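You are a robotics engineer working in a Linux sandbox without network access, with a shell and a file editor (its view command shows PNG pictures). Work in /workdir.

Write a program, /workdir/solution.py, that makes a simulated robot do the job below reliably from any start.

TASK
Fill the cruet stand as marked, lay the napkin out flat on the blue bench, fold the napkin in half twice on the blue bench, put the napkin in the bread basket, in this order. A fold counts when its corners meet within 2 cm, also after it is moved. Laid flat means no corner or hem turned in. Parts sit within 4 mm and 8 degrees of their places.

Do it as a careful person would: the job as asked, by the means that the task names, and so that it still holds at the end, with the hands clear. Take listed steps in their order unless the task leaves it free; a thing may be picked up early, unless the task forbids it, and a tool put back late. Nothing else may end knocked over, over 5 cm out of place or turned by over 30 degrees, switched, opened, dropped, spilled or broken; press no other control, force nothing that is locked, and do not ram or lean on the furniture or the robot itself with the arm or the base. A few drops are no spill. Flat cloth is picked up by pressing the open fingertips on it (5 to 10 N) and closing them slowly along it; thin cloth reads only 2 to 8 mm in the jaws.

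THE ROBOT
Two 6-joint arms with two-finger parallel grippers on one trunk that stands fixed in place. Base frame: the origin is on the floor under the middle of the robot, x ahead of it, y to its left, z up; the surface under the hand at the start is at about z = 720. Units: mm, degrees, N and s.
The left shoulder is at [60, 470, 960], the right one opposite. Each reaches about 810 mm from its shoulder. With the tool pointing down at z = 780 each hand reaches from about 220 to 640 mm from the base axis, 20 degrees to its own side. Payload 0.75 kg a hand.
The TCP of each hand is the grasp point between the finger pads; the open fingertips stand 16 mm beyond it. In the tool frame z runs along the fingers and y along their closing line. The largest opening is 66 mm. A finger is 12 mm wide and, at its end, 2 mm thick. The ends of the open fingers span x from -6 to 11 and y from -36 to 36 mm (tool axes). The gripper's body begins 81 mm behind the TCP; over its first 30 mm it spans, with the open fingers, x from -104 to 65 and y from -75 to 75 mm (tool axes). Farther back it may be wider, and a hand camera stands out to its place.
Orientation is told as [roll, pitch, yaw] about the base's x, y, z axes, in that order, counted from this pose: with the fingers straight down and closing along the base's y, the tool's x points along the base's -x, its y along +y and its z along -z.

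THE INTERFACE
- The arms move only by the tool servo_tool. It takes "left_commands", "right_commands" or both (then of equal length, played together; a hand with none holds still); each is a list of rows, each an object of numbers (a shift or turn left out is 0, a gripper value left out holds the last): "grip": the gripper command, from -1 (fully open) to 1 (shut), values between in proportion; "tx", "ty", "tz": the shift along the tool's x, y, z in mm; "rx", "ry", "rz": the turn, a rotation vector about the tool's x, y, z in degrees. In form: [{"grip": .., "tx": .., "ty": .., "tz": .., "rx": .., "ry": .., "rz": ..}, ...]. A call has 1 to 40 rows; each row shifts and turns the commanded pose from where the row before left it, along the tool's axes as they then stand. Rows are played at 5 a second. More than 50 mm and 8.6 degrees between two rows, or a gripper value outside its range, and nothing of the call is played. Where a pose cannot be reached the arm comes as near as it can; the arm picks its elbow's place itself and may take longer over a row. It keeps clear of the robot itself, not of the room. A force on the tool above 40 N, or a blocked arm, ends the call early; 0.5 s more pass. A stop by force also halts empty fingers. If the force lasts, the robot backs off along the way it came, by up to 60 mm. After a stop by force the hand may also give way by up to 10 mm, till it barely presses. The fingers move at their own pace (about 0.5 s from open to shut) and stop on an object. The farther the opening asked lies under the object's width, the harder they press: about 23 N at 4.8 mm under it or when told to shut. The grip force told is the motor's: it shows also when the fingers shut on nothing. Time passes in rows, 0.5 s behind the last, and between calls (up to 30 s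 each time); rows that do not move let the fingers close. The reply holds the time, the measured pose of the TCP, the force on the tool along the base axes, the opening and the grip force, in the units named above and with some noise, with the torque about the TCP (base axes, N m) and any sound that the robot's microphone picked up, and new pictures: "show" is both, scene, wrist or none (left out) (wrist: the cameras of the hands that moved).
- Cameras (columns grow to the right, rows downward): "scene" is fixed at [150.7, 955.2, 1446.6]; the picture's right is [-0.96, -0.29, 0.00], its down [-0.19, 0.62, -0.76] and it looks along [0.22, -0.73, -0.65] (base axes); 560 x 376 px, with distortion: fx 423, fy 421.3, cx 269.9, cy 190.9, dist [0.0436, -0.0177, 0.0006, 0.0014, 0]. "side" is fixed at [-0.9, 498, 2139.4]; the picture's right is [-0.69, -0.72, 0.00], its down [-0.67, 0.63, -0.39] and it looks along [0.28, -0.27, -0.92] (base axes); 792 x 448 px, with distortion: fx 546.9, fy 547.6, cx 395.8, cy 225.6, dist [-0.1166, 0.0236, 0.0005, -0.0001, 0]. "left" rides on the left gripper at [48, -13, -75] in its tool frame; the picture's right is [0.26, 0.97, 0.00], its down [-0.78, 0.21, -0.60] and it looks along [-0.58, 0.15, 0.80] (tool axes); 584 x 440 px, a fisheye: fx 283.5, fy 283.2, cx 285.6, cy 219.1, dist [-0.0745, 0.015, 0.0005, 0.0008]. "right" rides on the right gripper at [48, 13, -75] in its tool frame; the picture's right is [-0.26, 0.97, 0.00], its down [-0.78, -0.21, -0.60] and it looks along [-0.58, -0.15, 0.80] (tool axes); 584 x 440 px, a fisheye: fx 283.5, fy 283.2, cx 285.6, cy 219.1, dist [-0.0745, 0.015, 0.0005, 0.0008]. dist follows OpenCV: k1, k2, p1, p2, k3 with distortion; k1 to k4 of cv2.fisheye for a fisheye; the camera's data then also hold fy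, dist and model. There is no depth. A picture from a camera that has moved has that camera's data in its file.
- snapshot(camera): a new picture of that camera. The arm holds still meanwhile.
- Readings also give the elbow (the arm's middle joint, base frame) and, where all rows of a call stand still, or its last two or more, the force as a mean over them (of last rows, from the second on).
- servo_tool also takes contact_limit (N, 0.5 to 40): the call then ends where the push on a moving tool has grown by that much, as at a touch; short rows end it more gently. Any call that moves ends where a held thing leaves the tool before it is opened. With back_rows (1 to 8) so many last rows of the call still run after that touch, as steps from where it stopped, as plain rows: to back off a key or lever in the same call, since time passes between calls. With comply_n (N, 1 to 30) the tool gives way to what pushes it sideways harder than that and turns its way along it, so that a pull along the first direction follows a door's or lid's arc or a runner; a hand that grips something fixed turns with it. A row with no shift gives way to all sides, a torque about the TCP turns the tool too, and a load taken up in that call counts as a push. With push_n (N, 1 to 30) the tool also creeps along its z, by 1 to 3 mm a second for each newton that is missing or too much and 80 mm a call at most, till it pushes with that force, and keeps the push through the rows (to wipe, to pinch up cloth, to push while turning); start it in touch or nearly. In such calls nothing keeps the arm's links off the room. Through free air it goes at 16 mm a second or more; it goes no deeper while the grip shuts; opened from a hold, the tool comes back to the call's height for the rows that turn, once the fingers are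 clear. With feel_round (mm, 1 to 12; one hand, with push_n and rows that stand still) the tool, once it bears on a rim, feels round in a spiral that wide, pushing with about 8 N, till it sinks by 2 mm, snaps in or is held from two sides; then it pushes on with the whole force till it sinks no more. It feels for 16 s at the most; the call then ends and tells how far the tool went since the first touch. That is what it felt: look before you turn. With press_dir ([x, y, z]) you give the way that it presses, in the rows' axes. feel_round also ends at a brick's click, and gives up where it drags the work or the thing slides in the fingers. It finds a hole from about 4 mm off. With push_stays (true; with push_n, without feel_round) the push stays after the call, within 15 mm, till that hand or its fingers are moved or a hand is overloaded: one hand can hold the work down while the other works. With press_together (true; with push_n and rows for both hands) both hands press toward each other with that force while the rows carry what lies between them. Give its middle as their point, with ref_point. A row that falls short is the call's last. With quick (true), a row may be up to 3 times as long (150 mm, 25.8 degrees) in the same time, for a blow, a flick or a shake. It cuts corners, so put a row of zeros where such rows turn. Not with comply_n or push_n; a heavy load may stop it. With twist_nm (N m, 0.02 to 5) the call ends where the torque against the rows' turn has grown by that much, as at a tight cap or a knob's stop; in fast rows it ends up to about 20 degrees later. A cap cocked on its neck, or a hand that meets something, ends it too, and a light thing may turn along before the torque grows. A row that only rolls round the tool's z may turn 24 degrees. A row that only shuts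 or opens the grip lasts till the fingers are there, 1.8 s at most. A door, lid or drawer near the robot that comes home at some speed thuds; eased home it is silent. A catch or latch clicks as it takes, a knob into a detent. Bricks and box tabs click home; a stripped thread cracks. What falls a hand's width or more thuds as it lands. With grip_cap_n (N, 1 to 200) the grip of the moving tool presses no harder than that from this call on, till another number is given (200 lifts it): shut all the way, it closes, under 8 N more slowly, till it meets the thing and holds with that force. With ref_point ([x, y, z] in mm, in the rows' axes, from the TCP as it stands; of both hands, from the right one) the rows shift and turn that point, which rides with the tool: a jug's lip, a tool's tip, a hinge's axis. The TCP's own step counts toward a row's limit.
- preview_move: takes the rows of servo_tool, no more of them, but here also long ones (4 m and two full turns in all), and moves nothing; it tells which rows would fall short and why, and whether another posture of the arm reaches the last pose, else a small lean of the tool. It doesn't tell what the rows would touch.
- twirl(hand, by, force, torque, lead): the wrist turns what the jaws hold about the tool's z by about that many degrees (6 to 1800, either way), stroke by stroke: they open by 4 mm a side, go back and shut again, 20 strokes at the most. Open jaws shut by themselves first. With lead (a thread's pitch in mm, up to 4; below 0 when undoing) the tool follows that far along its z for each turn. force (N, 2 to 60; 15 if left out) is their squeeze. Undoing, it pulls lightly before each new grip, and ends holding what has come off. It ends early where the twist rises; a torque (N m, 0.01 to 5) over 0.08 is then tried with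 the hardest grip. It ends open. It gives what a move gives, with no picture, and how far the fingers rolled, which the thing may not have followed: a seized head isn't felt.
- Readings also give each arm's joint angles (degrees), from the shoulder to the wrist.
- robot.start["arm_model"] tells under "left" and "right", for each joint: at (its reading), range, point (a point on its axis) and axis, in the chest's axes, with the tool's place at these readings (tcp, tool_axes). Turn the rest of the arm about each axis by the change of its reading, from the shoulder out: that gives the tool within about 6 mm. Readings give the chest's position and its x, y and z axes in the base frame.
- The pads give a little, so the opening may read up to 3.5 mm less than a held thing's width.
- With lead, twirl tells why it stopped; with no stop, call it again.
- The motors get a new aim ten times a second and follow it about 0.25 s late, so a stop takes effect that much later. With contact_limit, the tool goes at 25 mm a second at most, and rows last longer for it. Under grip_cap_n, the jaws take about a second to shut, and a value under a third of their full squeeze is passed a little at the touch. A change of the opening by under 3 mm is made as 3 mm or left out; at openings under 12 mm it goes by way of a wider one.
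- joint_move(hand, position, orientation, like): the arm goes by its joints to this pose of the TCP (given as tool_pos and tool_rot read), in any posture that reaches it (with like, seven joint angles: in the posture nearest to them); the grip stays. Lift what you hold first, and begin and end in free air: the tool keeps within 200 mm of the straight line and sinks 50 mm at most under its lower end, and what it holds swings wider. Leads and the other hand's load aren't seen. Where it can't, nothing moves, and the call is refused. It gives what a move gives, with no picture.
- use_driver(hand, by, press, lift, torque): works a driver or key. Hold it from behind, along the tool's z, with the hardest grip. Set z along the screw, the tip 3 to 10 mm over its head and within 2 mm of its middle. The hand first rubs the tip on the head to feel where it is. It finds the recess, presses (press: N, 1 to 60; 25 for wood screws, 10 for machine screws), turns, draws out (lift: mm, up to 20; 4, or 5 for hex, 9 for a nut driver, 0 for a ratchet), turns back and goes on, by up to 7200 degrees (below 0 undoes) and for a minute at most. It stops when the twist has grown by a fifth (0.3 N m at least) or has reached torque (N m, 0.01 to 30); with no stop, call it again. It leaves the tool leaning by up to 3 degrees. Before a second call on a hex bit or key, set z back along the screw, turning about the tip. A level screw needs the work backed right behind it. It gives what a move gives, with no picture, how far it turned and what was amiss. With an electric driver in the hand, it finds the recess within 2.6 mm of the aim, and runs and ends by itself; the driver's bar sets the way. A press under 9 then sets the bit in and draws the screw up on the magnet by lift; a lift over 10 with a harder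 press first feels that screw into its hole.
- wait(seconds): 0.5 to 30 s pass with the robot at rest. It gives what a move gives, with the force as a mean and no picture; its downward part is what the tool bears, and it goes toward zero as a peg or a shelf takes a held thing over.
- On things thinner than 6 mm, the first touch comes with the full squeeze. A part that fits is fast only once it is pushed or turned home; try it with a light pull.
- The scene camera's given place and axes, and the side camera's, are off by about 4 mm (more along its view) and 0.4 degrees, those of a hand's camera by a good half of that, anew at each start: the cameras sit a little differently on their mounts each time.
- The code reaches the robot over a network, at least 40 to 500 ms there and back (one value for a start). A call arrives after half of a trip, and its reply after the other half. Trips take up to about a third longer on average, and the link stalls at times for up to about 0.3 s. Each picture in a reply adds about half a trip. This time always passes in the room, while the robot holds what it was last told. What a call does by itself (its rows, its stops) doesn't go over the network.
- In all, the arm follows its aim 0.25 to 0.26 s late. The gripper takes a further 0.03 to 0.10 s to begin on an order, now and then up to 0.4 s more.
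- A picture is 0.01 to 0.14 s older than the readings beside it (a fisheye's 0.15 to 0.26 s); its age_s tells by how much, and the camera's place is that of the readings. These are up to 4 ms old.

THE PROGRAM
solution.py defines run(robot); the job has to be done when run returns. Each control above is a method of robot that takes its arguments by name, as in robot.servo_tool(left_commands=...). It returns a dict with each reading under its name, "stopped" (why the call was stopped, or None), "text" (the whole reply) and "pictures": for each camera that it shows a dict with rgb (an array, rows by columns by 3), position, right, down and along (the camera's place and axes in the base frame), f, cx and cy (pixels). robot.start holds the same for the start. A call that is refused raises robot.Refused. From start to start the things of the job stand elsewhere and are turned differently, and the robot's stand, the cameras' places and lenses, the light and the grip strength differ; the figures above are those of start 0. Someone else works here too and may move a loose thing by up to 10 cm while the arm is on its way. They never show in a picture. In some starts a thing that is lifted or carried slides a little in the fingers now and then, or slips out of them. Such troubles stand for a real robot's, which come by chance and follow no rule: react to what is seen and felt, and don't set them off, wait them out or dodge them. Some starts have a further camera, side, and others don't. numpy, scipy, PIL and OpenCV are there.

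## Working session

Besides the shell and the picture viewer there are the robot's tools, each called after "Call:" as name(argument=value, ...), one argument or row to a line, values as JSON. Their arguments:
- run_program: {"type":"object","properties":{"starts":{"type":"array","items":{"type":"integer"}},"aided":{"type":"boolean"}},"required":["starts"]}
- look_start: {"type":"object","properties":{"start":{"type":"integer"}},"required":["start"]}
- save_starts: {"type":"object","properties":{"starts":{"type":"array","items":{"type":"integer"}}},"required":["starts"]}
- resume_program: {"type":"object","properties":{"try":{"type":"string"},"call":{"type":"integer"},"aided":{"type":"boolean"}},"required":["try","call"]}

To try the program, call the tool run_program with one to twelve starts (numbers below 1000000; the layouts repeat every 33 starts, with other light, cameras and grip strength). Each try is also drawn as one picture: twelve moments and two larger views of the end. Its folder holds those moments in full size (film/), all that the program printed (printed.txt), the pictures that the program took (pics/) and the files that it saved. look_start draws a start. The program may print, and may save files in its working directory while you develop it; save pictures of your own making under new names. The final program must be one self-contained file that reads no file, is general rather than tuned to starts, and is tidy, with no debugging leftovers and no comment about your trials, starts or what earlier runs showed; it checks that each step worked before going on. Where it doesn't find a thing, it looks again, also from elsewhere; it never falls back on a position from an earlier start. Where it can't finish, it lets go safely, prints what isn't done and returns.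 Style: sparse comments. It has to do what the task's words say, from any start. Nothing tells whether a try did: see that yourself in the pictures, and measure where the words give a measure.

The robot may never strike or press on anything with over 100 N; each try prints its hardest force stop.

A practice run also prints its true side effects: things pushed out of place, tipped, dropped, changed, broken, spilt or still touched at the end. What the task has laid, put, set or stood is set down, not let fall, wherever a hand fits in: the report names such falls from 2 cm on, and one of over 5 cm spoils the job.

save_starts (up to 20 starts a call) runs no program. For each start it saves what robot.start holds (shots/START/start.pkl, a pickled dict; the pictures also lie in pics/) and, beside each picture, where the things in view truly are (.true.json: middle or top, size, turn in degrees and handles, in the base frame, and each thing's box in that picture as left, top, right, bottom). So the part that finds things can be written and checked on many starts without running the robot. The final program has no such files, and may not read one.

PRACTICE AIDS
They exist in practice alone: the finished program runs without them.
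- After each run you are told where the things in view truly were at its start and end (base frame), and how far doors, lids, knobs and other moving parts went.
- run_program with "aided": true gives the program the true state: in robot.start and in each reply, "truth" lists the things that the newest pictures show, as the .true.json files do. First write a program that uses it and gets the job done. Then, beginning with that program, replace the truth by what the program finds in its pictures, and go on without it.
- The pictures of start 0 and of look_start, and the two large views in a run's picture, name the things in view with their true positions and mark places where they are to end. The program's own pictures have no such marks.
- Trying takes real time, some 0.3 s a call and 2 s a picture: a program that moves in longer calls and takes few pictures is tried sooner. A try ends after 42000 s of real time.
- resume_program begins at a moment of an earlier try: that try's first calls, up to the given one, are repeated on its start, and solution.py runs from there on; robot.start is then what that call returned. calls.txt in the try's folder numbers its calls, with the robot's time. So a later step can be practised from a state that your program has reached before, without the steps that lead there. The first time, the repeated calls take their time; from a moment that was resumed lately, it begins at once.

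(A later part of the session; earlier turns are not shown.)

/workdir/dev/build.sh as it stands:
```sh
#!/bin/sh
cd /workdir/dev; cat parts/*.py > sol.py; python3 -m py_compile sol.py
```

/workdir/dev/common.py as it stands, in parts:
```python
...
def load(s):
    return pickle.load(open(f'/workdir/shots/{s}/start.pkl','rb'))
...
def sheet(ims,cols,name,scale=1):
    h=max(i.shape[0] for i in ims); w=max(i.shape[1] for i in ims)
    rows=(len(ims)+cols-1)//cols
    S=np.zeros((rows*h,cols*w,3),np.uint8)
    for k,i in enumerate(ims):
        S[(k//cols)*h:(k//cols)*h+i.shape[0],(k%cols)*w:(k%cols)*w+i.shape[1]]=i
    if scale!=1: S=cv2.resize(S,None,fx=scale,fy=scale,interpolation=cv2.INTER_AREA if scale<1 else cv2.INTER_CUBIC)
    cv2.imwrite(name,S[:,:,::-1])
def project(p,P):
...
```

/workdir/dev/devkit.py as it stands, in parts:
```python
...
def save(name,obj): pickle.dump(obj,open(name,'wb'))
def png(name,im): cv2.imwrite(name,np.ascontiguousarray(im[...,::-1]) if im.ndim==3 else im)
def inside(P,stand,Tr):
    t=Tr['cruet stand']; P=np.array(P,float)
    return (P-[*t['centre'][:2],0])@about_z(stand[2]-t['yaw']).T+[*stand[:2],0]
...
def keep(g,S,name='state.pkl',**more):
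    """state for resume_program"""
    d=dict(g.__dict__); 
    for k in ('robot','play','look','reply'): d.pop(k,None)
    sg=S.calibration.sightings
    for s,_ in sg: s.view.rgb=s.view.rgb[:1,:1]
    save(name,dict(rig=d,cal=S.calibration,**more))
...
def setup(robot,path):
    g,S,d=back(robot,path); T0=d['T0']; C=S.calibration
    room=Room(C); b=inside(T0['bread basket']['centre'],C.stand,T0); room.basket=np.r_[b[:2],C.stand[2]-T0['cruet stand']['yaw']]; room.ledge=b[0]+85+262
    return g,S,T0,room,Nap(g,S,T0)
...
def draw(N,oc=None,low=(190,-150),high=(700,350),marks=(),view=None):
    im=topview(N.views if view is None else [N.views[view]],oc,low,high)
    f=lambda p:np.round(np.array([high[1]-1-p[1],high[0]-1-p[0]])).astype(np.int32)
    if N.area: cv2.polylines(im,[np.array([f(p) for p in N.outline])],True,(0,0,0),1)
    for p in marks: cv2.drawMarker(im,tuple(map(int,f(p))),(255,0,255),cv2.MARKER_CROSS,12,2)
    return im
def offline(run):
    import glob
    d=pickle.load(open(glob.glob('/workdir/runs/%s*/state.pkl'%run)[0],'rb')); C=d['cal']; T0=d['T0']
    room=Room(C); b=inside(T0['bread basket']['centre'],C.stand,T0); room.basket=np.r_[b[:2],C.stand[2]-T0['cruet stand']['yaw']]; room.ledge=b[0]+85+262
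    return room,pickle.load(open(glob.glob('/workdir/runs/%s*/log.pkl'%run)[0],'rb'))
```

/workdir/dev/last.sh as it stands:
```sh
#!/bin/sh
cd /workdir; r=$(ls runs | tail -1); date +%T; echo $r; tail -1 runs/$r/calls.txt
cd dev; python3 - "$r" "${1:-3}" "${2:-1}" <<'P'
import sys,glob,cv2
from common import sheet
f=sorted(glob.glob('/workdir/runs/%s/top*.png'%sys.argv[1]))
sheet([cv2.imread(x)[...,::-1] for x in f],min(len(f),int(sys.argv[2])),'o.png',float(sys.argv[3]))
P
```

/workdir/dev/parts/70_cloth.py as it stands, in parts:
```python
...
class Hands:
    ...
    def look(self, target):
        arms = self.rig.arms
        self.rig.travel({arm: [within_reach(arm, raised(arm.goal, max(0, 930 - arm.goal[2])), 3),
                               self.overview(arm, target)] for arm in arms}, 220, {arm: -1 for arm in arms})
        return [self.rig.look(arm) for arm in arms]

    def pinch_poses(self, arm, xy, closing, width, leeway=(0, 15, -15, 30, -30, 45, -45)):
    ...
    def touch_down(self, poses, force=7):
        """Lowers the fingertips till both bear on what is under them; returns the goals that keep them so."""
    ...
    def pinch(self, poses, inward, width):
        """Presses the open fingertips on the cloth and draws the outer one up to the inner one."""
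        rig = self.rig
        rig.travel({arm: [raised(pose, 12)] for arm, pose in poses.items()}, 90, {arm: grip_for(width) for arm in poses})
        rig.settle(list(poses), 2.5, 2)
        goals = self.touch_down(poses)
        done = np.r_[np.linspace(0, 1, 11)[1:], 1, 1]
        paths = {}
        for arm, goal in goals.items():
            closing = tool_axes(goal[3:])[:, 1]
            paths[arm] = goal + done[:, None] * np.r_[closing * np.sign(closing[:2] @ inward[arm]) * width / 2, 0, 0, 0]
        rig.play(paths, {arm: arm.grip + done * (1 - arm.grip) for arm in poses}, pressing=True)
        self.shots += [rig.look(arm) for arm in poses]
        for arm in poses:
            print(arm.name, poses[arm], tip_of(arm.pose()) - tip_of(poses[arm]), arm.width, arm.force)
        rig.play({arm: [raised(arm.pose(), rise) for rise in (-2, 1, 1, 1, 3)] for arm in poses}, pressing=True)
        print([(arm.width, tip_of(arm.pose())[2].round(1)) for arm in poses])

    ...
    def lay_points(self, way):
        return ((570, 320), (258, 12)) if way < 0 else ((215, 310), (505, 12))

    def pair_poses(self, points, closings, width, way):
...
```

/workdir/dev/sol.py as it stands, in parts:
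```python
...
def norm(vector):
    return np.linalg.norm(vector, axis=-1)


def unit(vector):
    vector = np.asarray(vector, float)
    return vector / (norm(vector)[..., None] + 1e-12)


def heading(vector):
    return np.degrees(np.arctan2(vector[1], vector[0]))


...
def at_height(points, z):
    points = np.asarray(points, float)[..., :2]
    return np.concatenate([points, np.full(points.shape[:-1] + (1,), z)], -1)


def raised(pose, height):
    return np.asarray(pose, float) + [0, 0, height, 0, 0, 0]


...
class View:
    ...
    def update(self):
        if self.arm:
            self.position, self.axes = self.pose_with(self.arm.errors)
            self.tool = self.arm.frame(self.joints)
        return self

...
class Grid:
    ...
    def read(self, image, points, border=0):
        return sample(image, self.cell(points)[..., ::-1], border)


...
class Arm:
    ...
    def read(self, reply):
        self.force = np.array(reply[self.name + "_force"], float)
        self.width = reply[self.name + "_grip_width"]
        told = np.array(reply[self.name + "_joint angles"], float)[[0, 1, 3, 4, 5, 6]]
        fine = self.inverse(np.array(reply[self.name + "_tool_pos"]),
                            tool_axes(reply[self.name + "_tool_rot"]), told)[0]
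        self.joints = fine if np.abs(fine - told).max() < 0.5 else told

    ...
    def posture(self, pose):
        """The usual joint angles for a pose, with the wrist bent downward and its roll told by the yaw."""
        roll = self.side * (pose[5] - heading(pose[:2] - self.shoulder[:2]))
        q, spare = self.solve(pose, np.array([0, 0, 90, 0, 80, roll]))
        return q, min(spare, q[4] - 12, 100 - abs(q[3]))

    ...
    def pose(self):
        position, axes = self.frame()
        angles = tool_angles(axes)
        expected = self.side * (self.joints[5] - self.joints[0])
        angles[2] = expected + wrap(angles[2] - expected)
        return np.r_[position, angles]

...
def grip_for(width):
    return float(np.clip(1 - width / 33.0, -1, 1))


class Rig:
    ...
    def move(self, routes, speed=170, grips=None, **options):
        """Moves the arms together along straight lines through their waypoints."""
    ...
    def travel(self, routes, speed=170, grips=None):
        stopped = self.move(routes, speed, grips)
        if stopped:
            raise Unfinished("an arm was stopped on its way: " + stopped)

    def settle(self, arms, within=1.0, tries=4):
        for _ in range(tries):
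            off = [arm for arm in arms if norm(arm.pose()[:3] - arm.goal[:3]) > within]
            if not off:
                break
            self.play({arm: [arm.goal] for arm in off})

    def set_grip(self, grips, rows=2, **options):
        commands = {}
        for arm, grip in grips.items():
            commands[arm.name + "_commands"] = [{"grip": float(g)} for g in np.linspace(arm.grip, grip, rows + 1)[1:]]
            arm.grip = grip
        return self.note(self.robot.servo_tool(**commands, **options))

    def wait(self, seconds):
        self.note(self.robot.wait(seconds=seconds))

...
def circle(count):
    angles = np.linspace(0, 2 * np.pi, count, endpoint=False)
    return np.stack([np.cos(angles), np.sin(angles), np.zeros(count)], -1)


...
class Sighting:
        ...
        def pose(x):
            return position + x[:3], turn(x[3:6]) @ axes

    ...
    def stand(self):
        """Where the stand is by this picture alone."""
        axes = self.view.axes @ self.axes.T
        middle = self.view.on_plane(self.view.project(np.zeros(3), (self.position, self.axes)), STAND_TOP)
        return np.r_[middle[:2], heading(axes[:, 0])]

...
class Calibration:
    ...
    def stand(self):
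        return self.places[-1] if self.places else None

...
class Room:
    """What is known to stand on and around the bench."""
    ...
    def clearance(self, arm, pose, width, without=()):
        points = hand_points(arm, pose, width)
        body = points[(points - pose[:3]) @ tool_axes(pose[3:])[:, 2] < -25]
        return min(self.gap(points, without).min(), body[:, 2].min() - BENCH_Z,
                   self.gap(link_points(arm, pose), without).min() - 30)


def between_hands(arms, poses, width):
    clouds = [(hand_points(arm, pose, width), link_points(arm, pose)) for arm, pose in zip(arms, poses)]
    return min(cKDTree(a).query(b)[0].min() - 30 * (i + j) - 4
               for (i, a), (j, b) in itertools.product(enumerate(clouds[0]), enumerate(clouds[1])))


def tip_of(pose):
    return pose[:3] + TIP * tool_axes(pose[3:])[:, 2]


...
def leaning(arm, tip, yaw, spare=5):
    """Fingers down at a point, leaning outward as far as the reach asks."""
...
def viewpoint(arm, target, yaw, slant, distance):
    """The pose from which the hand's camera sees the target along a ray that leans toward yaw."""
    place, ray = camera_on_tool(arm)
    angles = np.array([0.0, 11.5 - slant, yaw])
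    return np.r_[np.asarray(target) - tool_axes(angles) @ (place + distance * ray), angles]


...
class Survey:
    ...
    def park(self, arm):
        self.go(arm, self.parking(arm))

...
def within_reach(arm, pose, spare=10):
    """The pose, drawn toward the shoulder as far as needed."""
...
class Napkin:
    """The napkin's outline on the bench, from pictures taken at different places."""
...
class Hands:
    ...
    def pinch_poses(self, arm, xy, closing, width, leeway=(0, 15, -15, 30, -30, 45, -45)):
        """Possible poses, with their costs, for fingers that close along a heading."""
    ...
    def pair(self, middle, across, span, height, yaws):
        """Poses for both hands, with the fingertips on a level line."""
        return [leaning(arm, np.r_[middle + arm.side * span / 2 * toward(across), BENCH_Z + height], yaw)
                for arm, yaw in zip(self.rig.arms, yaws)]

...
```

Call:
resume_program(
  try="029_start0",
  call=175,
  aided=true,
)

```text
start 0: the program ran to its end; ended at 239 s after 1 calls; force stops 0; side effects: none; picture: runs/031_start0/film.png
truly, at the start (base frame, mm): cruet stand middle [320.0, 361.0, 798.0], turned -67.0 degrees; oil flask middle [430.0, 620.0, 783.0], turned -153.0 degrees; vinegar flask middle [584.0, 507.0, 783.0], turned 114.0 degrees; salt shaker middle [603.0, 321.0, 752.0], turned -137.0 degrees; pepper shaker middle [499.0, 333.0, 752.0], turned 139.0 degrees; toothpick pot middle [489.0, 464.0, 753.0], turned 77.0 degrees; napkin middle [479.0, 103.0, 743.0], its own corners [[418.0, 142.0, 724.0], [473.0, 30.0, 730.0], [584.0, 75.0, 725.0], [467.0, 248.0, 722.0]], 25% lying open; blue bench top [440.0, 110.0, 720.0], turned -90.0 degrees; bread basket top [355.0, -210.0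, 726.0], turned -90.0 degrees; bread basket middle [355.0, -210.0, 735.0], turned -90.0 degrees
truly, at the end (base frame, mm): cruet stand middle [320.0, 361.0, 798.0], turned -67.0 degrees; oil flask middle [430.0, 620.0, 783.0], turned -153.0 degrees; vinegar flask middle [584.0, 507.0, 783.0], turned 114.0 degrees; salt shaker middle [603.0, 321.0, 752.0], turned -137.0 degrees; pepper shaker middle [499.0, 333.0, 752.0], turned 139.0 degrees; toothpick pot middle [489.0, 464.0, 753.0], turned 77.0 degrees; napkin middle [397.0, 125.0, 726.0], its own corners [[518.0, 272.0, 724.0], [575.0, 29.0, 724.0], [267.0, -24.0, 728.0], [315.0, 157.0, 724.0]], 67% lying open; blue bench top [440.0, 110.0, 720.0], turned -90.0 degrees; bread basket top [355.0, -210.0, 726.0], turned -90.0 degrees; bread basket middle [355.0, -210.0, 735.0], turned -90.0 degrees
no plan
```

```bash
cd /workdir; dev/last.sh 4 0.75
```

```text
17:19:29
031_start0
176 239.2 s waitTraceback (most recent call last):
  File "<stdin>", line 4, in <module>
  File "/workdir/dev/common.py", line 14, in sheet
    h=max(i.shape[0] for i in ims); w=max(i.shape[1] for i in ims)
ValueError: max() iterable argument is empty
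```

```bash
cd /workdir/dev; cat >> devkit.py <<'E'
def dry(run):
    import glob
    d=pickle.load(open(glob.glob('/workdir/runs/%s*/state.pkl'%run)[0],'rb')); g=Rig.__new__(Rig); g.__dict__.update(d['rig'])
    S=Survey(g); S.calibration=C=d['cal']; T0=d['T0']
    room=Room(C); b=inside(T0['bread basket']['centre'],C.stand,T0); room.basket=np.r_[b[:2],C.stand[2]-T0['cruet stand']['yaw']]; room.ledge=b[0]+85+262
    return g,S,room
E
python3 - <<'E'
from devkit import *
g,S,room=dry('029'); H=Hands(g,S,room); H.middle=85; arms=L,R=g.arms
A=H.pinch_poses(L,np.array([305,-4.]),30,45); B=H.pinch_poses(R,np.array([546,19.]),146,45)
print(A[:4],B[:4])
for y in [(-135,-45),(45,135),(-135,135),(45,-45)]:
  for x,z in [(400,340),(570,320),(258,12),(215,310),(505,12)]:
    P=H.pair(np.array([x,85.]),90,200,z,y); print(y,x,z,[round(a.posture(p)[1]) for a,p in zip(arms,P)],[round(room.clearance(a,p,4)) for a,p in zip(arms,P)],round(between_hands(arms,P,45)))
E
```

```text
[(np.float64(0.26665686771770825), array([305.,  -4., 741.,   0.,   0., -60.])), (np.float64(16.233343132282293), array([305.,  -4., 741.,   0.,   0., -75.])), (np.float64(16.766656867717707), array([305.,  -4., 741.,   0.,   0., -45.])), (np.float64(31.23334313228229), array([ 305.,   -4.,  741.,    0.,    0., -225.]))] [(np.float64(26.282370585015684), array([540.7,  11.2, 737.9,  -0. , -36. ,  56. ])), (np.float64(40.61762941498432), array([538.9,  12.8, 737.9,   0. , -36. ,  41. ])), (np.float64(61.31762941498432), array([536.4,  14.3, 736.9,  -0. , -42. ,  26. ]))]
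(-135, -45) 400 340 [23, 12] [207, 180] 54
(-135, -45) 570 320 [6, 8] [170, 165] 86
(-135, -45) 258 12 [24, 24] [3, 6] 44
(-135, -45) 215 310 [36, 31] [194, 193] 44
(-135, -45) 505 12 [17, 5] [58, 39] 51
(45, 135) 400 340 [23, 12] [207, 180] 74
(45, 135) 570 320 [6, 8] [170, 165] 112
(45, 135) 258 12 [24, 24] [6, 3] 44
(45, 135) 215 310 [36, 31] [193, 194] 44
(45, 135) 505 12 [17, 5] [58, 39] 73
(-135, 135) 400 340 [23, 12] [207, 180] 23
(-135, 135) 570 320 [6, 8] [170, 165] 61
(-135, 135) 258 12 [24, 24] [3, 3] 1
(-135, 135) 215 310 [36, 31] [194, 194] 1
(-135, 135) 505 12 [17, 5] [58, 39] 22
(45, -45) 400 340 [23, 12] [207, 180] 77
(45, -45) 570 320 [6, 8] [170, 165] 118
(45, -45) 258 12 [24, 24] [6, 6] 55
(45, -45) 215 310 [36, 31] [193, 193] 55
(45, -45) 505 12 [17, 5] [58, 39] 75
```

```bash
cd /workdir; sed -i 's/(258, 12)/(268, 12)/' dev/parts/70_cloth.py; dev/build.sh; cd dev; python3 - <<'E'
from devkit import *
g,S,room=dry('029'); H=Hands(g,S,room); H.middle=85; arms=L,R=g.arms
print(H.pair_poses(np.array([(305,-4),(546,19.)]),[30,146],45,-1)[:3])
E
```

```text
((array([305.,  -4., 741.,   0.,   0., -45.]), array([540.7,  11.2, 737.9,  -0. , -36. ,  56. ])), array([-120.,  -45.]), np.float64(194.3150935756204))
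```

Call:
resume_program(
  try="029_start0",
  call=175,
  aided=true,
)

```text
start 0: the program ran to its end; ended at 281 s after 35 calls; force stops 0; side effects: none; picture: runs/032_start0/film.png
truly, at the start (base frame, mm): cruet stand middle [320.0, 361.0, 798.0], turned -67.0 degrees; oil flask middle [430.0, 620.0, 783.0], turned -153.0 degrees; vinegar flask middle [584.0, 507.0, 783.0], turned 114.0 degrees; salt shaker middle [603.0, 321.0, 752.0], turned -137.0 degrees; pepper shaker middle [499.0, 333.0, 752.0], turned 139.0 degrees; toothpick pot middle [489.0, 464.0, 753.0], turned 77.0 degrees; napkin middle [479.0, 103.0, 743.0], its own corners [[418.0, 142.0, 724.0], [473.0, 30.0, 730.0], [584.0, 75.0, 725.0], [467.0, 248.0, 722.0]], 25% lying open; blue bench top [440.0, 110.0, 720.0], turned -90.0 degrees; bread basket top [355.0, -210.0, 726.0], turned -90.0 degrees; bread basket middle [355.0, -210.0, 735.0], turned -90.0 degrees
truly, at the end (base frame, mm): cruet stand middle [320.0, 361.0, 798.0], turned -67.0 degrees; oil flask middle [430.0, 620.0, 783.0], turned -153.0 degrees; vinegar flask middle [584.0, 507.0, 783.0], turned 114.0 degrees; salt shaker middle [603.0, 321.0, 752.0], turned -137.0 degrees; pepper shaker middle [499.0, 333.0, 752.0], turned 139.0 degrees; toothpick pot middle [489.0, 464.0, 753.0], turned 77.0 degrees; napkin middle [396.0, 85.0, 724.0], its own corners [[569.0, -66.0, 723.0], [248.0, -68.0, 722.0], [258.0, 199.0, 721.0], [497.0, 193.0, 724.0]], 81% lying open; blue bench top [440.0, 110.0, 720.0], turned -90.0 degrees; bread basket top [355.0, -210.0, 726.0], turned -90.0 degrees; bread basket middle [355.0, -210.0, 735.0], turned -90.0 degrees
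left [305.  -4. 741.   0.   0. -45.] [14.2 12.8  1.9] 1.7 [ 2.5 -8.1  2.6]
right [540.7  11.2 737.9  -0.  -36.   56. ] [-14.4  13.1   6.6] 2.1 [7.6 5.1 1. ]
[(1.7, np.float64(728.0)), (2.1, np.float64(737.9))]
None [1.7, 2.1]
None
204 1.1; 214 -0.8; 224 -0.3; 234 0.2; 244 0.9; 254 5.9; None
span 248.4428767546729 [array([ 6.6, -6.3,  3.1]), array([-7.3, -7. , -6.3])] [1.7, 2.1]
None
None
free [[565, -71, 723], [244, -66, 722], [260, 200, 721], [499, 189, 724]] 0.81 742.0
```

```bash
cd /workdir; dev/last.sh 4 0.75
```

```text
17:23:07
032_start0
210 281.2 s snapshot
```

View /workdir/dev/o.png

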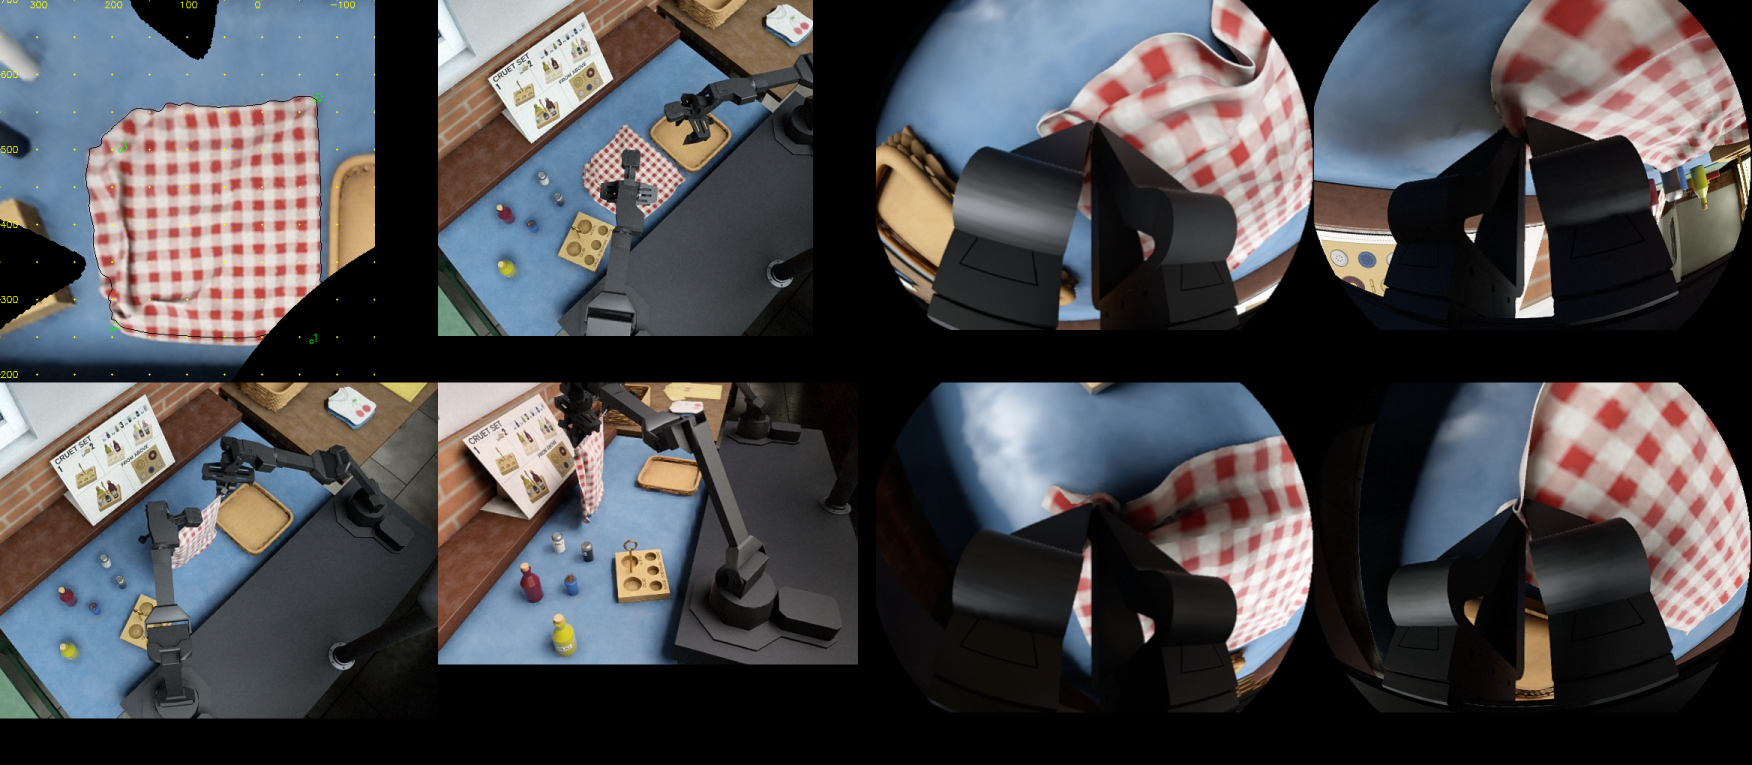

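```bash
cd /workdir/dev; cat > zoom.py <<'E'
import sys
from devkit import *
from common import sheet
room,d=offline(sys.argv[1]); V=d['views']; oc=d['oc']
ims=[]
for v in V:
    im=cv2.resize(v.rgb,None,fx=2.5,fy=2.5,interpolation=cv2.INTER_CUBIC); px=(v.project(oc)+.5)*2.5
    for k,p in enumerate(px): cv2.circle(im,tuple(p.astype(int)),4,(0,255,0),1)
    c=px.mean(0).astype(int); ims.append(im[max(0,c[1]-330):c[1]+300,max(0,c[0]-370):c[0]+370])
sheet(ims,2,'o.png',1)
E
python3 zoom.py 032
```

```text
(no output)
```

View /workdir/dev/o.png

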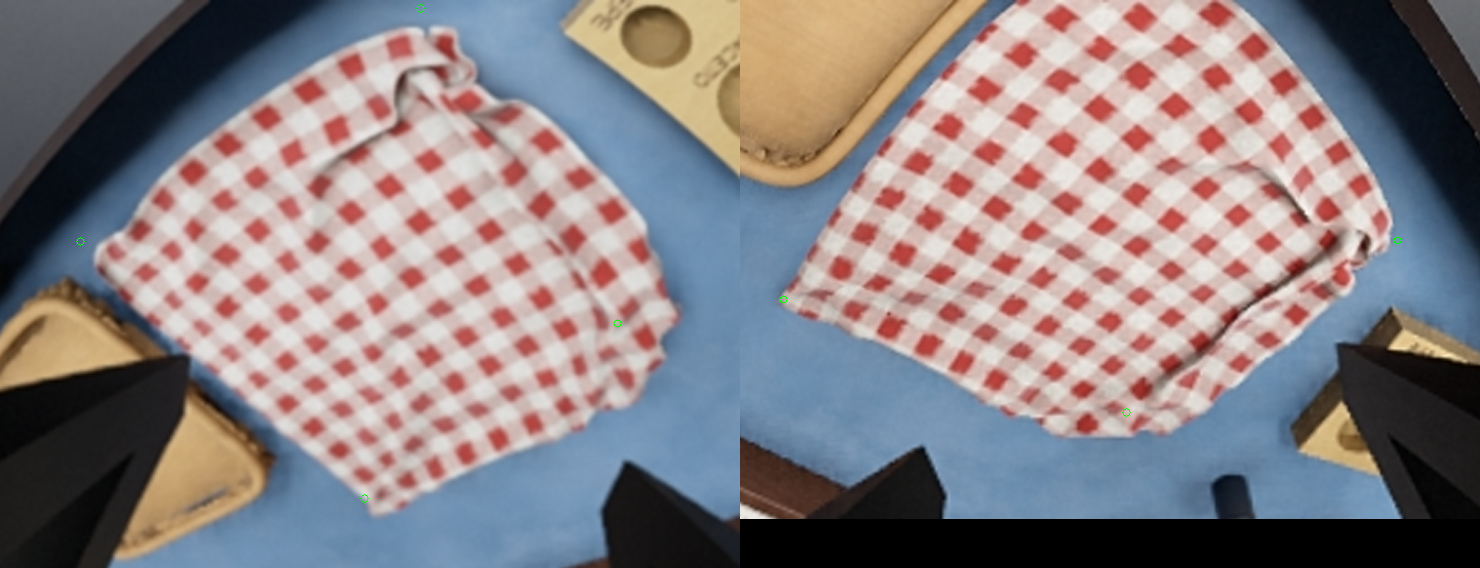

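```bash
cd /workdir/dev; ls ../runs/032_start0/film ../runs/032_start0/pics | head -40; python3 - <<'E'
import cv2,glob
from common import sheet
a=cv2.imread('../runs/032_start0/top32.png')[...,::-1]; b=cv2.imread('../runs/032_start0/top33.png')[...,::-1]
z=lambda im,k:cv2.resize(im,None,fx=k,fy=k,interpolation=cv2.INTER_CUBIC)
sheet([z(a[120:270,210:360],4),z(b[30:200,140:260],3.5)],2,'o.png',1)
E
```

```text
../runs/032_start0/film:
00_238s.png
01_238s.png
02_251s.png
03_251s.png
04_265s.png
05_265s.png
06_265s.png
07_265s.png
08_280s.png
09_280s.png
10_281s.png
11_281s.png

../runs/032_start0/pics:
215_side.json
215_side.png
224_left.json
224_left.png
225_right.json
225_right.png
236_side.json
236_side.png
240_scene.json
240_scene.png
242_left.json
242_left.png
243_right.json
243_right.png
250_left.json
250_left.png
251_right.json
251_right.png
252_side.json
252_side.png
253_side.json
253_side.png
```

View /workdir/dev/o.png

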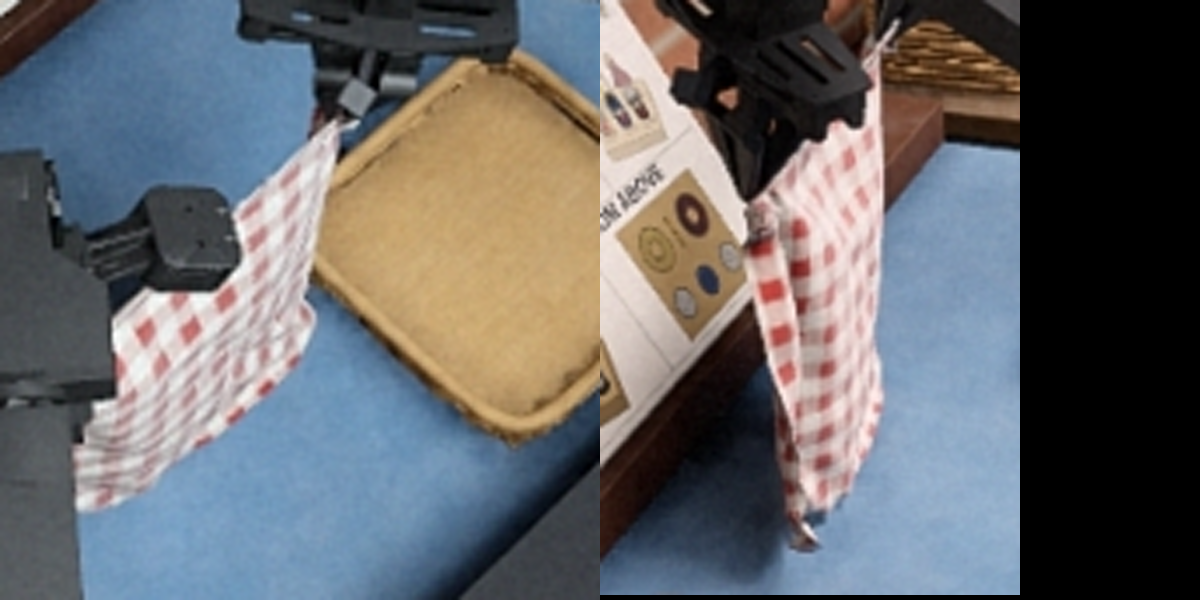

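```bash
cd /workdir
python3 - <<'E'
s=open('/workdir/dev/parts/70_cloth.py').read()
s=s.replace("        return [self.rig.look(arm) for arm in arms]\n","        self.rig.wait(0.5)\n        return [self.rig.look(arm) for arm in arms]\n")
s+='''
    def stroke(self, strokes, force=4):
        """Draws the cloth along the bench under shut fingertips; strokes: {arm: (from, to)}."""
        rig, routes = self.rig, {}
        for arm, ends in strokes.items():
            yaw = heading(np.mean(ends, 0) - arm.shoulder[:2])
            routes[arm] = [leaning(arm, at_height(xy, self.floor[arm]), yaw) for xy in np.linspace(*ends, 4)]
        rig.travel({arm: [within_reach(arm, raised(route[0], 130), 4), raised(route[0], 14)] for arm, route in routes.items()},
                   200, {arm: grip_for(6) for arm in routes})
        rig.settle(list(routes), 3, 2)
        goals = self.touch_down({arm: route[0] for arm, route in routes.items()}, force)
        rig.move({arm: [pose + goals[arm] - route[0] for pose in route[1:]] for arm, route in routes.items()}, 60, pressing=True)
        print("stroke", [(tip_of(arm.pose()), arm.force) for arm in routes])
        rig.travel({arm: [within_reach(arm, raised(arm.pose(), 70), 3)] for arm in routes})
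'''
open('/workdir/dev/parts/70_cloth.py','w').write(s)
E
dev/build.sh
cat > solution.py <<'E'
import sys; sys.path.insert(0,'/workdir/dev')
from devkit import *
def run(robot):
    g,S,T0,room,nap=setup(robot,'032_start0'); L,R=g.arms; H=Hands(g,S,room); H.middle=85; k=0
    def shot():
        nonlocal k
        V=H.look(np.array([380,90.])); oc=nap('free'); png('top%d.png'%k,draw(Napkin(V,room),oc,view=1)); k+=1
        save('log.pkl',dict(views=V,oc=oc)); return oc
    try:
        S.park(R); H.stroke({L:((450,145),(370,65))}); oc=shot()
        S.park(R); c=oc[3,:2]; H.stroke({L:(c-[22,22],np.array([545,215]))}); oc=shot()
        S.park(R); c=oc[2,:2]; H.stroke({L:(c+[25,-15],np.array([275,230]))}); oc=shot()
        keep(g,S,T0=T0)
    except Unfinished as e: print(e)
E
```

```text
(no output)
```

Call:
resume_program(
  try="032_start0",
  call=210,
  aided=true,
)

```text
start 0: the program ran to its end; ended at 328 s after 33 calls; force stops 0; side effects: none; picture: runs/033_start0/film.png
truly, at the start (base frame, mm): cruet stand middle [320.0, 361.0, 798.0], turned -67.0 degrees; oil flask middle [430.0, 620.0, 783.0], turned -153.0 degrees; vinegar flask middle [584.0, 507.0, 783.0], turned 114.0 degrees; salt shaker middle [603.0, 321.0, 752.0], turned -137.0 degrees; pepper shaker middle [499.0, 333.0, 752.0], turned 139.0 degrees; toothpick pot middle [489.0, 464.0, 753.0], turned 77.0 degrees; napkin middle [479.0, 103.0, 743.0], its own corners [[418.0, 142.0, 724.0], [473.0, 30.0, 730.0], [584.0, 75.0, 725.0], [467.0, 248.0, 722.0]], 25% lying open; blue bench top [440.0, 110.0, 720.0], turned -90.0 degrees; bread basket top [355.0, -210.0, 726.0], turned -90.0 degrees; bread basket middle [355.0, -210.0, 735.0], turned -90.0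 degrees
truly, at the end (base frame, mm): cruet stand middle [320.0, 361.0, 798.0], turned -67.0 degrees; oil flask middle [430.0, 620.0, 783.0], turned -153.0 degrees; vinegar flask middle [584.0, 507.0, 783.0], turned 114.0 degrees; salt shaker middle [603.0, 321.0, 752.0], turned -137.0 degrees; pepper shaker middle [499.0, 333.0, 752.0], turned 139.0 degrees; toothpick pot middle [489.0, 464.0, 753.0], turned 77.0 degrees; napkin middle [402.0, 104.0, 723.0], its own corners [[555.0, -71.0, 724.0], [240.0, -39.0, 722.0], [251.0, 255.0, 727.0], [567.0, 234.0, 721.0]], 89% lying open; blue bench top [440.0, 110.0, 720.0], turned -90.0 degrees; bread basket top [355.0, -210.0, 726.0], turned -90.0 degrees; bread basket middle [355.0, -210.0, 735.0], turned -90.0 degrees
stroke [(array([372.6,  65. , 726.7]), array([-4. ,  6.8,  7.2]))]
free [[560, -57, 723], [240, -70, 722], [258, 199, 721], [463, 161, 721]] 0.62 750.0 
stroke [(array([543.7, 213.1, 725.7]), array([-10. ,   4. ,   5.2]))]
free [[569, -80, 723], [248, -62, 722], [261, 212, 728], [570, 229, 721]] 0.9 737.0 
stroke [(array([280.3, 223.1, 729.6]), array([ 3.9, -5.9,  6.8]))]
free [[551, -76, 724], [237, -37, 722], [255, 257, 727], [570, 229, 721]] 0.89 737.0
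```

```bash
cd /workdir; dev/last.sh 4 1
```

```text
17:28:31
033_start0
243 328.3 s snapshot
```

View /workdir/dev/o.png

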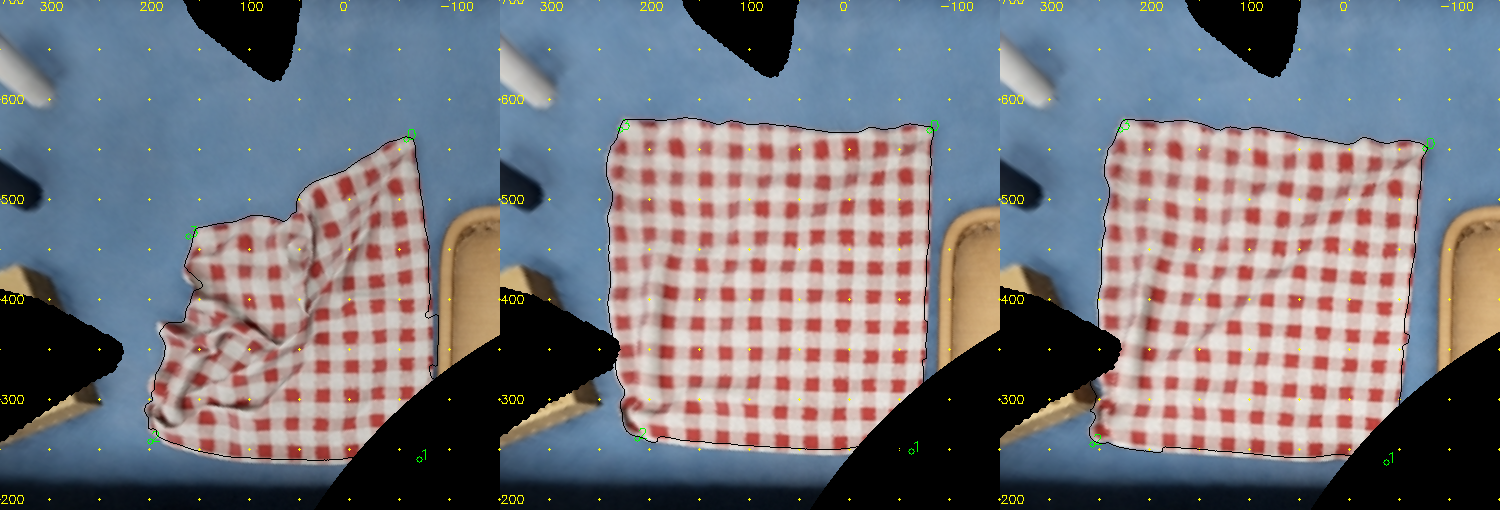

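```bash
cd /workdir
cat > solution.py <<'E'
import sys; sys.path.insert(0,'/workdir/dev')
from devkit import *
def run(robot):
    g,S,T0,room,nap=setup(robot,'033_start0'); L,R=g.arms; H=Hands(g,S,room); H.middle=85
    oc=nap('now'); k=0; S.park(R)
    c=oc[2]+[15,-15,5]
    for yaw,slant,dist in [(-60,10,130),(-130,35,130),(170,40,130),(110,35,130),(60,20,140),(-90,45,150)]:
        pose=within_reach(L,viewpoint(L,c,yaw,slant,dist+25),4)
        if room.clearance(L,pose,66)<10: print('skip',yaw); continue
        g.travel({L:[raised(L.goal,100),raised(pose,100),pose]}); g.wait(.5); v=g.look(L); px=v.project(oc[2])
        im=cv2.resize(v.rgb,None,fx=2.5,fy=2.5,interpolation=cv2.INTER_CUBIC); p=(px*2.5+1).astype(int); cv2.circle(im,tuple(p),4,(0,255,0),1); p=(v.project(c)*2.5).astype(int)
        png('top%d.png'%k,im[max(0,p[1]-200):p[1]+200,max(0,p[0]-250):p[0]+250]); k+=1
E
```

```text
(no output)
```

Call:
resume_program(
  try="033_start0",
  call=243,
  aided=true,
)

```text
start 0: the program ran to its end; ended at 366 s after 22 calls; force stops 0; side effects: none; picture: runs/034_start0/film.png
truly, at the start (base frame, mm): cruet stand middle [320.0, 361.0, 798.0], turned -67.0 degrees; oil flask middle [430.0, 620.0, 783.0], turned -153.0 degrees; vinegar flask middle [584.0, 507.0, 783.0], turned 114.0 degrees; salt shaker middle [603.0, 321.0, 752.0], turned -137.0 degrees; pepper shaker middle [499.0, 333.0, 752.0], turned 139.0 degrees; toothpick pot middle [489.0, 464.0, 753.0], turned 77.0 degrees; napkin middle [479.0, 103.0, 743.0], its own corners [[418.0, 142.0, 724.0], [473.0, 30.0, 730.0], [584.0, 75.0, 725.0], [467.0, 248.0, 722.0]], 25% lying open; blue bench top [440.0, 110.0, 720.0], turned -90.0 degrees; bread basket top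 [355.0, -210.0, 726.0], turned -90.0 degrees; bread basket middle [355.0, -210.0, 735.0], turned -90.0 degrees
truly, at the end (base frame, mm): cruet stand middle [320.0, 361.0, 798.0], turned -67.0 degrees; oil flask middle [430.0, 620.0, 783.0], turned -153.0 degrees; vinegar flask middle [584.0, 507.0, 783.0], turned 114.0 degrees; salt shaker middle [603.0, 321.0, 752.0], turned -137.0 degrees; pepper shaker middle [499.0, 333.0, 752.0], turned 139.0 degrees; toothpick pot middle [489.0, 464.0, 753.0], turned 77.0 degrees; napkin middle [402.0, 104.0, 723.0], its own corners [[555.0, -71.0, 724.0], [240.0, -39.0, 722.0], [251.0, 255.0, 727.0], [567.0, 234.0, 721.0]], 89% lying open; blue bench top [440.0, 110.0, 720.0], turned -90.0 degrees; bread basket top [355.0, -210.0, 726.0], turned -90.0 degrees
now [[551, -76, 724], [237, -37, 722], [255, 257, 727], [570, 229, 721]] 0.89 737.0 
OFF left 350.9 [290.  232.7 807.5   0.  -28.5 170. ] [  1.7   2.3 100.2   0.1   0.7 -40.9] -24
OFF left 352.8 [269.8 225.7 809.1   0.  -23.5 110. ] [22.7  8.9 96.9  0.4 -4.3 19.4] 8
```

```bash
cd /workdir; dev/last.sh 3 1
```

```text
17:34:29
034_start0
265 365.7 s snapshot
```

View /workdir/dev/o.png

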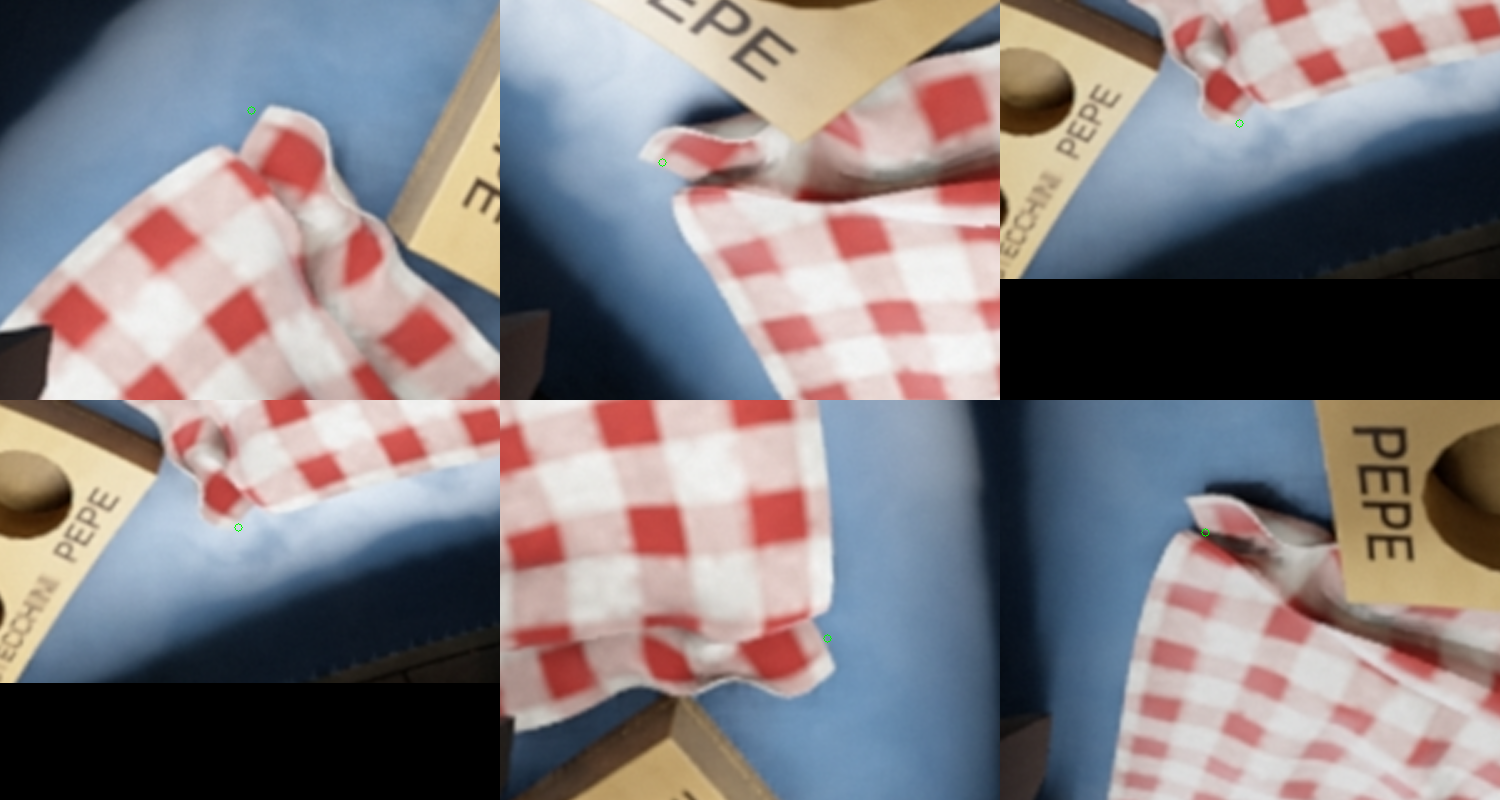

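```bash
cd /workdir; python3 - <<'E'
s=open('/workdir/dev/parts/70_cloth.py').read()
s+='''
    def fold(self, moves, width=45, rise=0.38):
        """moves: {arm: (where the inner fingertip takes the cloth, where it puts it down)}."""
        rig, poses, inward, routes = self.rig, {}, {}, {}
        for arm, (start, end) in moves.items():
            inward[arm] = unit(end - start)
            poses[arm] = self.pinch_poses(arm, start - width / 2 * inward[arm], heading(end - start), width, (0,))[0][1]
            routes[arm] = [leaning(arm, np.r_[start + f * (end - start), self.floor[arm] + 8 + h * rise * norm(end - start)],
                                   poses[arm][5]) for f, h in [(0.08, 0.25), (0.3, 0.8), (0.5, 1), (0.75, 0.65), (1, 0)]]
        rig.travel({arm: [within_reach(arm, raised(pose, 180), 4), raised(pose, 60)] for arm, pose in poses.items()}, 220)
        self.pinch(poses, inward, width)
        print(rig.move(routes, 90), [arm.width for arm in moves])
        rig.settle(list(moves), 2.5, 2)
        self.shots += [rig.look(arm) for arm in moves]
        print([tip_of(arm.pose()) for arm in moves])
        rig.set_grip({arm: grip_for(40) for arm in moves}, 4)
        self.shots += [rig.look(arm) for arm in moves]
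        rig.travel({arm: [within_reach(arm, raised(arm.goal, 70), 3)] for arm in moves}, 80)
'''
s=s.replace('''        self.shots += [rig.look(arm) for arm in poses]
        for arm in poses:
            print(arm.name, poses[arm], tip''','''        for arm in poses:
            print(arm.name, poses[arm], tip''')
open('/workdir/dev/parts/70_cloth.py','w').write(s)
E
dev/build.sh
cat > solution.py <<'E'
import sys; sys.path.insert(0,'/workdir/dev')
from devkit import *
def run(robot):
    g,S,T0,room,nap=setup(robot,'033_start0'); L,R=g.arms; H=Hands(g,S,room); H.middle=85; k=0
    def shot():
        nonlocal k
        V=H.look(np.array([340,90.])); oc=nap('free'); png('top%d.png'%k,draw(Napkin(V,room),oc,view=1)); k+=1
        save('log.pkl',dict(views=V,oc=oc)); return oc
    c=nap('now')[:,:2]
    def at(a,b,side): 
        u=unit(c[b]-c[a]); v=unit(c[side]-c[a]); return c[a]+52*u+22*v, c[b]-52*u+22*v
    H.fold({L:at(3,2,0),R:at(0,1,3)}); shot(); keep(g,S,T0=T0)
    for k,v in enumerate(H.shots): png('top3%d.png'%k,v.rgb)
E
```

```text
(no output)
```

Call:
resume_program(
  try="033_start0",
  call=243,
  aided=true,
)

```text
start 0: the program crashed; ended at 329 s after 2 calls; force stops 0; side effects: none; picture: runs/035_start0/film.png
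truly, at the start (base frame, mm): cruet stand middle [320.0, 361.0, 798.0], turned -67.0 degrees; oil flask middle [430.0, 620.0, 783.0], turned -153.0 degrees; vinegar flask middle [584.0, 507.0, 783.0], turned 114.0 degrees; salt shaker middle [603.0, 321.0, 752.0], turned -137.0 degrees; pepper shaker middle [499.0, 333.0, 752.0], turned 139.0 degrees; toothpick pot middle [489.0, 464.0, 753.0], turned 77.0 degrees; napkin middle [479.0, 103.0, 743.0], its own corners [[418.0, 142.0, 724.0], [473.0, 30.0, 730.0], [584.0, 75.0, 725.0], [467.0, 248.0, 722.0]], 25% lying open; blue bench top [440.0, 110.0, 720.0], turned -90.0 degrees; bread basket top [355.0, -210.0, 726.0], turned -90.0 degrees; bread basket middle [355.0, -210.0, 735.0], turned -90.0 degrees
truly, at the end (base frame, mm): cruet stand middle [320.0, 361.0, 798.0], turned -67.0 degrees; oil flask middle [430.0, 620.0, 783.0], turned -153.0 degrees; vinegar flask middle [584.0, 507.0, 783.0], turned 114.0 degrees; salt shaker middle [603.0, 321.0, 752.0], turned -137.0 degrees; pepper shaker middle [499.0, 333.0, 752.0], turned 139.0 degrees; toothpick pot middle [489.0, 464.0, 753.0], turned 77.0 degrees; napkin middle [402.0, 104.0, 723.0], its own corners [[555.0, -71.0, 724.0], [240.0, -39.0, 722.0], [251.0, 255.0, 727.0], [567.0, 234.0, 721.0]], 89% lying open; blue bench top [440.0, 110.0, 720.0], turned -90.0 degrees; bread basket top [355.0, -210.0, 726.0], turned -90.0 degrees; bread basket middle [355.0, -210.0, 735.0], turned -90.0 degrees
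now [[551, -76, 724], [237, -37, 722], [255, 257, 727], [570, 229, 721]] 0.89 737.0 
Traceback (most recent call last):
  File "solution.py", line 12, in run
    H.fold({L:at(3,2,0),R:at(0,1,3)}); shot(); keep(g,S,T0=T0)
    ~~~~~~^^^^^^^^^^^^^^^^^^^^^^^^^^^
  File "/workdir/dev/sol.py", line 1077, in fold
    poses[arm] = self.pinch_poses(arm, start - width / 2 * inward[arm], heading(end - start), width, (0,))[0][1]
                 ~~~~~~~~~~~~~~~~~~~~~~~~~~~~~~~~~~~~~~~~~~~~~~~~~~~~~~~~~~~~~~~~~~~~~~~~~~~~~~~~~~~~~~~~~^^^
IndexError: list index out of range
```

```bash
cd /workdir; dev/last.sh 3 0.9
```

```text
17:38:49
035_start0
245 329.4 s snapshotTraceback (most recent call last):
  File "<stdin>", line 4, in <module>
  File "/workdir/dev/common.py", line 14, in sheet
    h=max(i.shape[0] for i in ims); w=max(i.shape[1] for i in ims)
ValueError: max() iterable argument is empty
```

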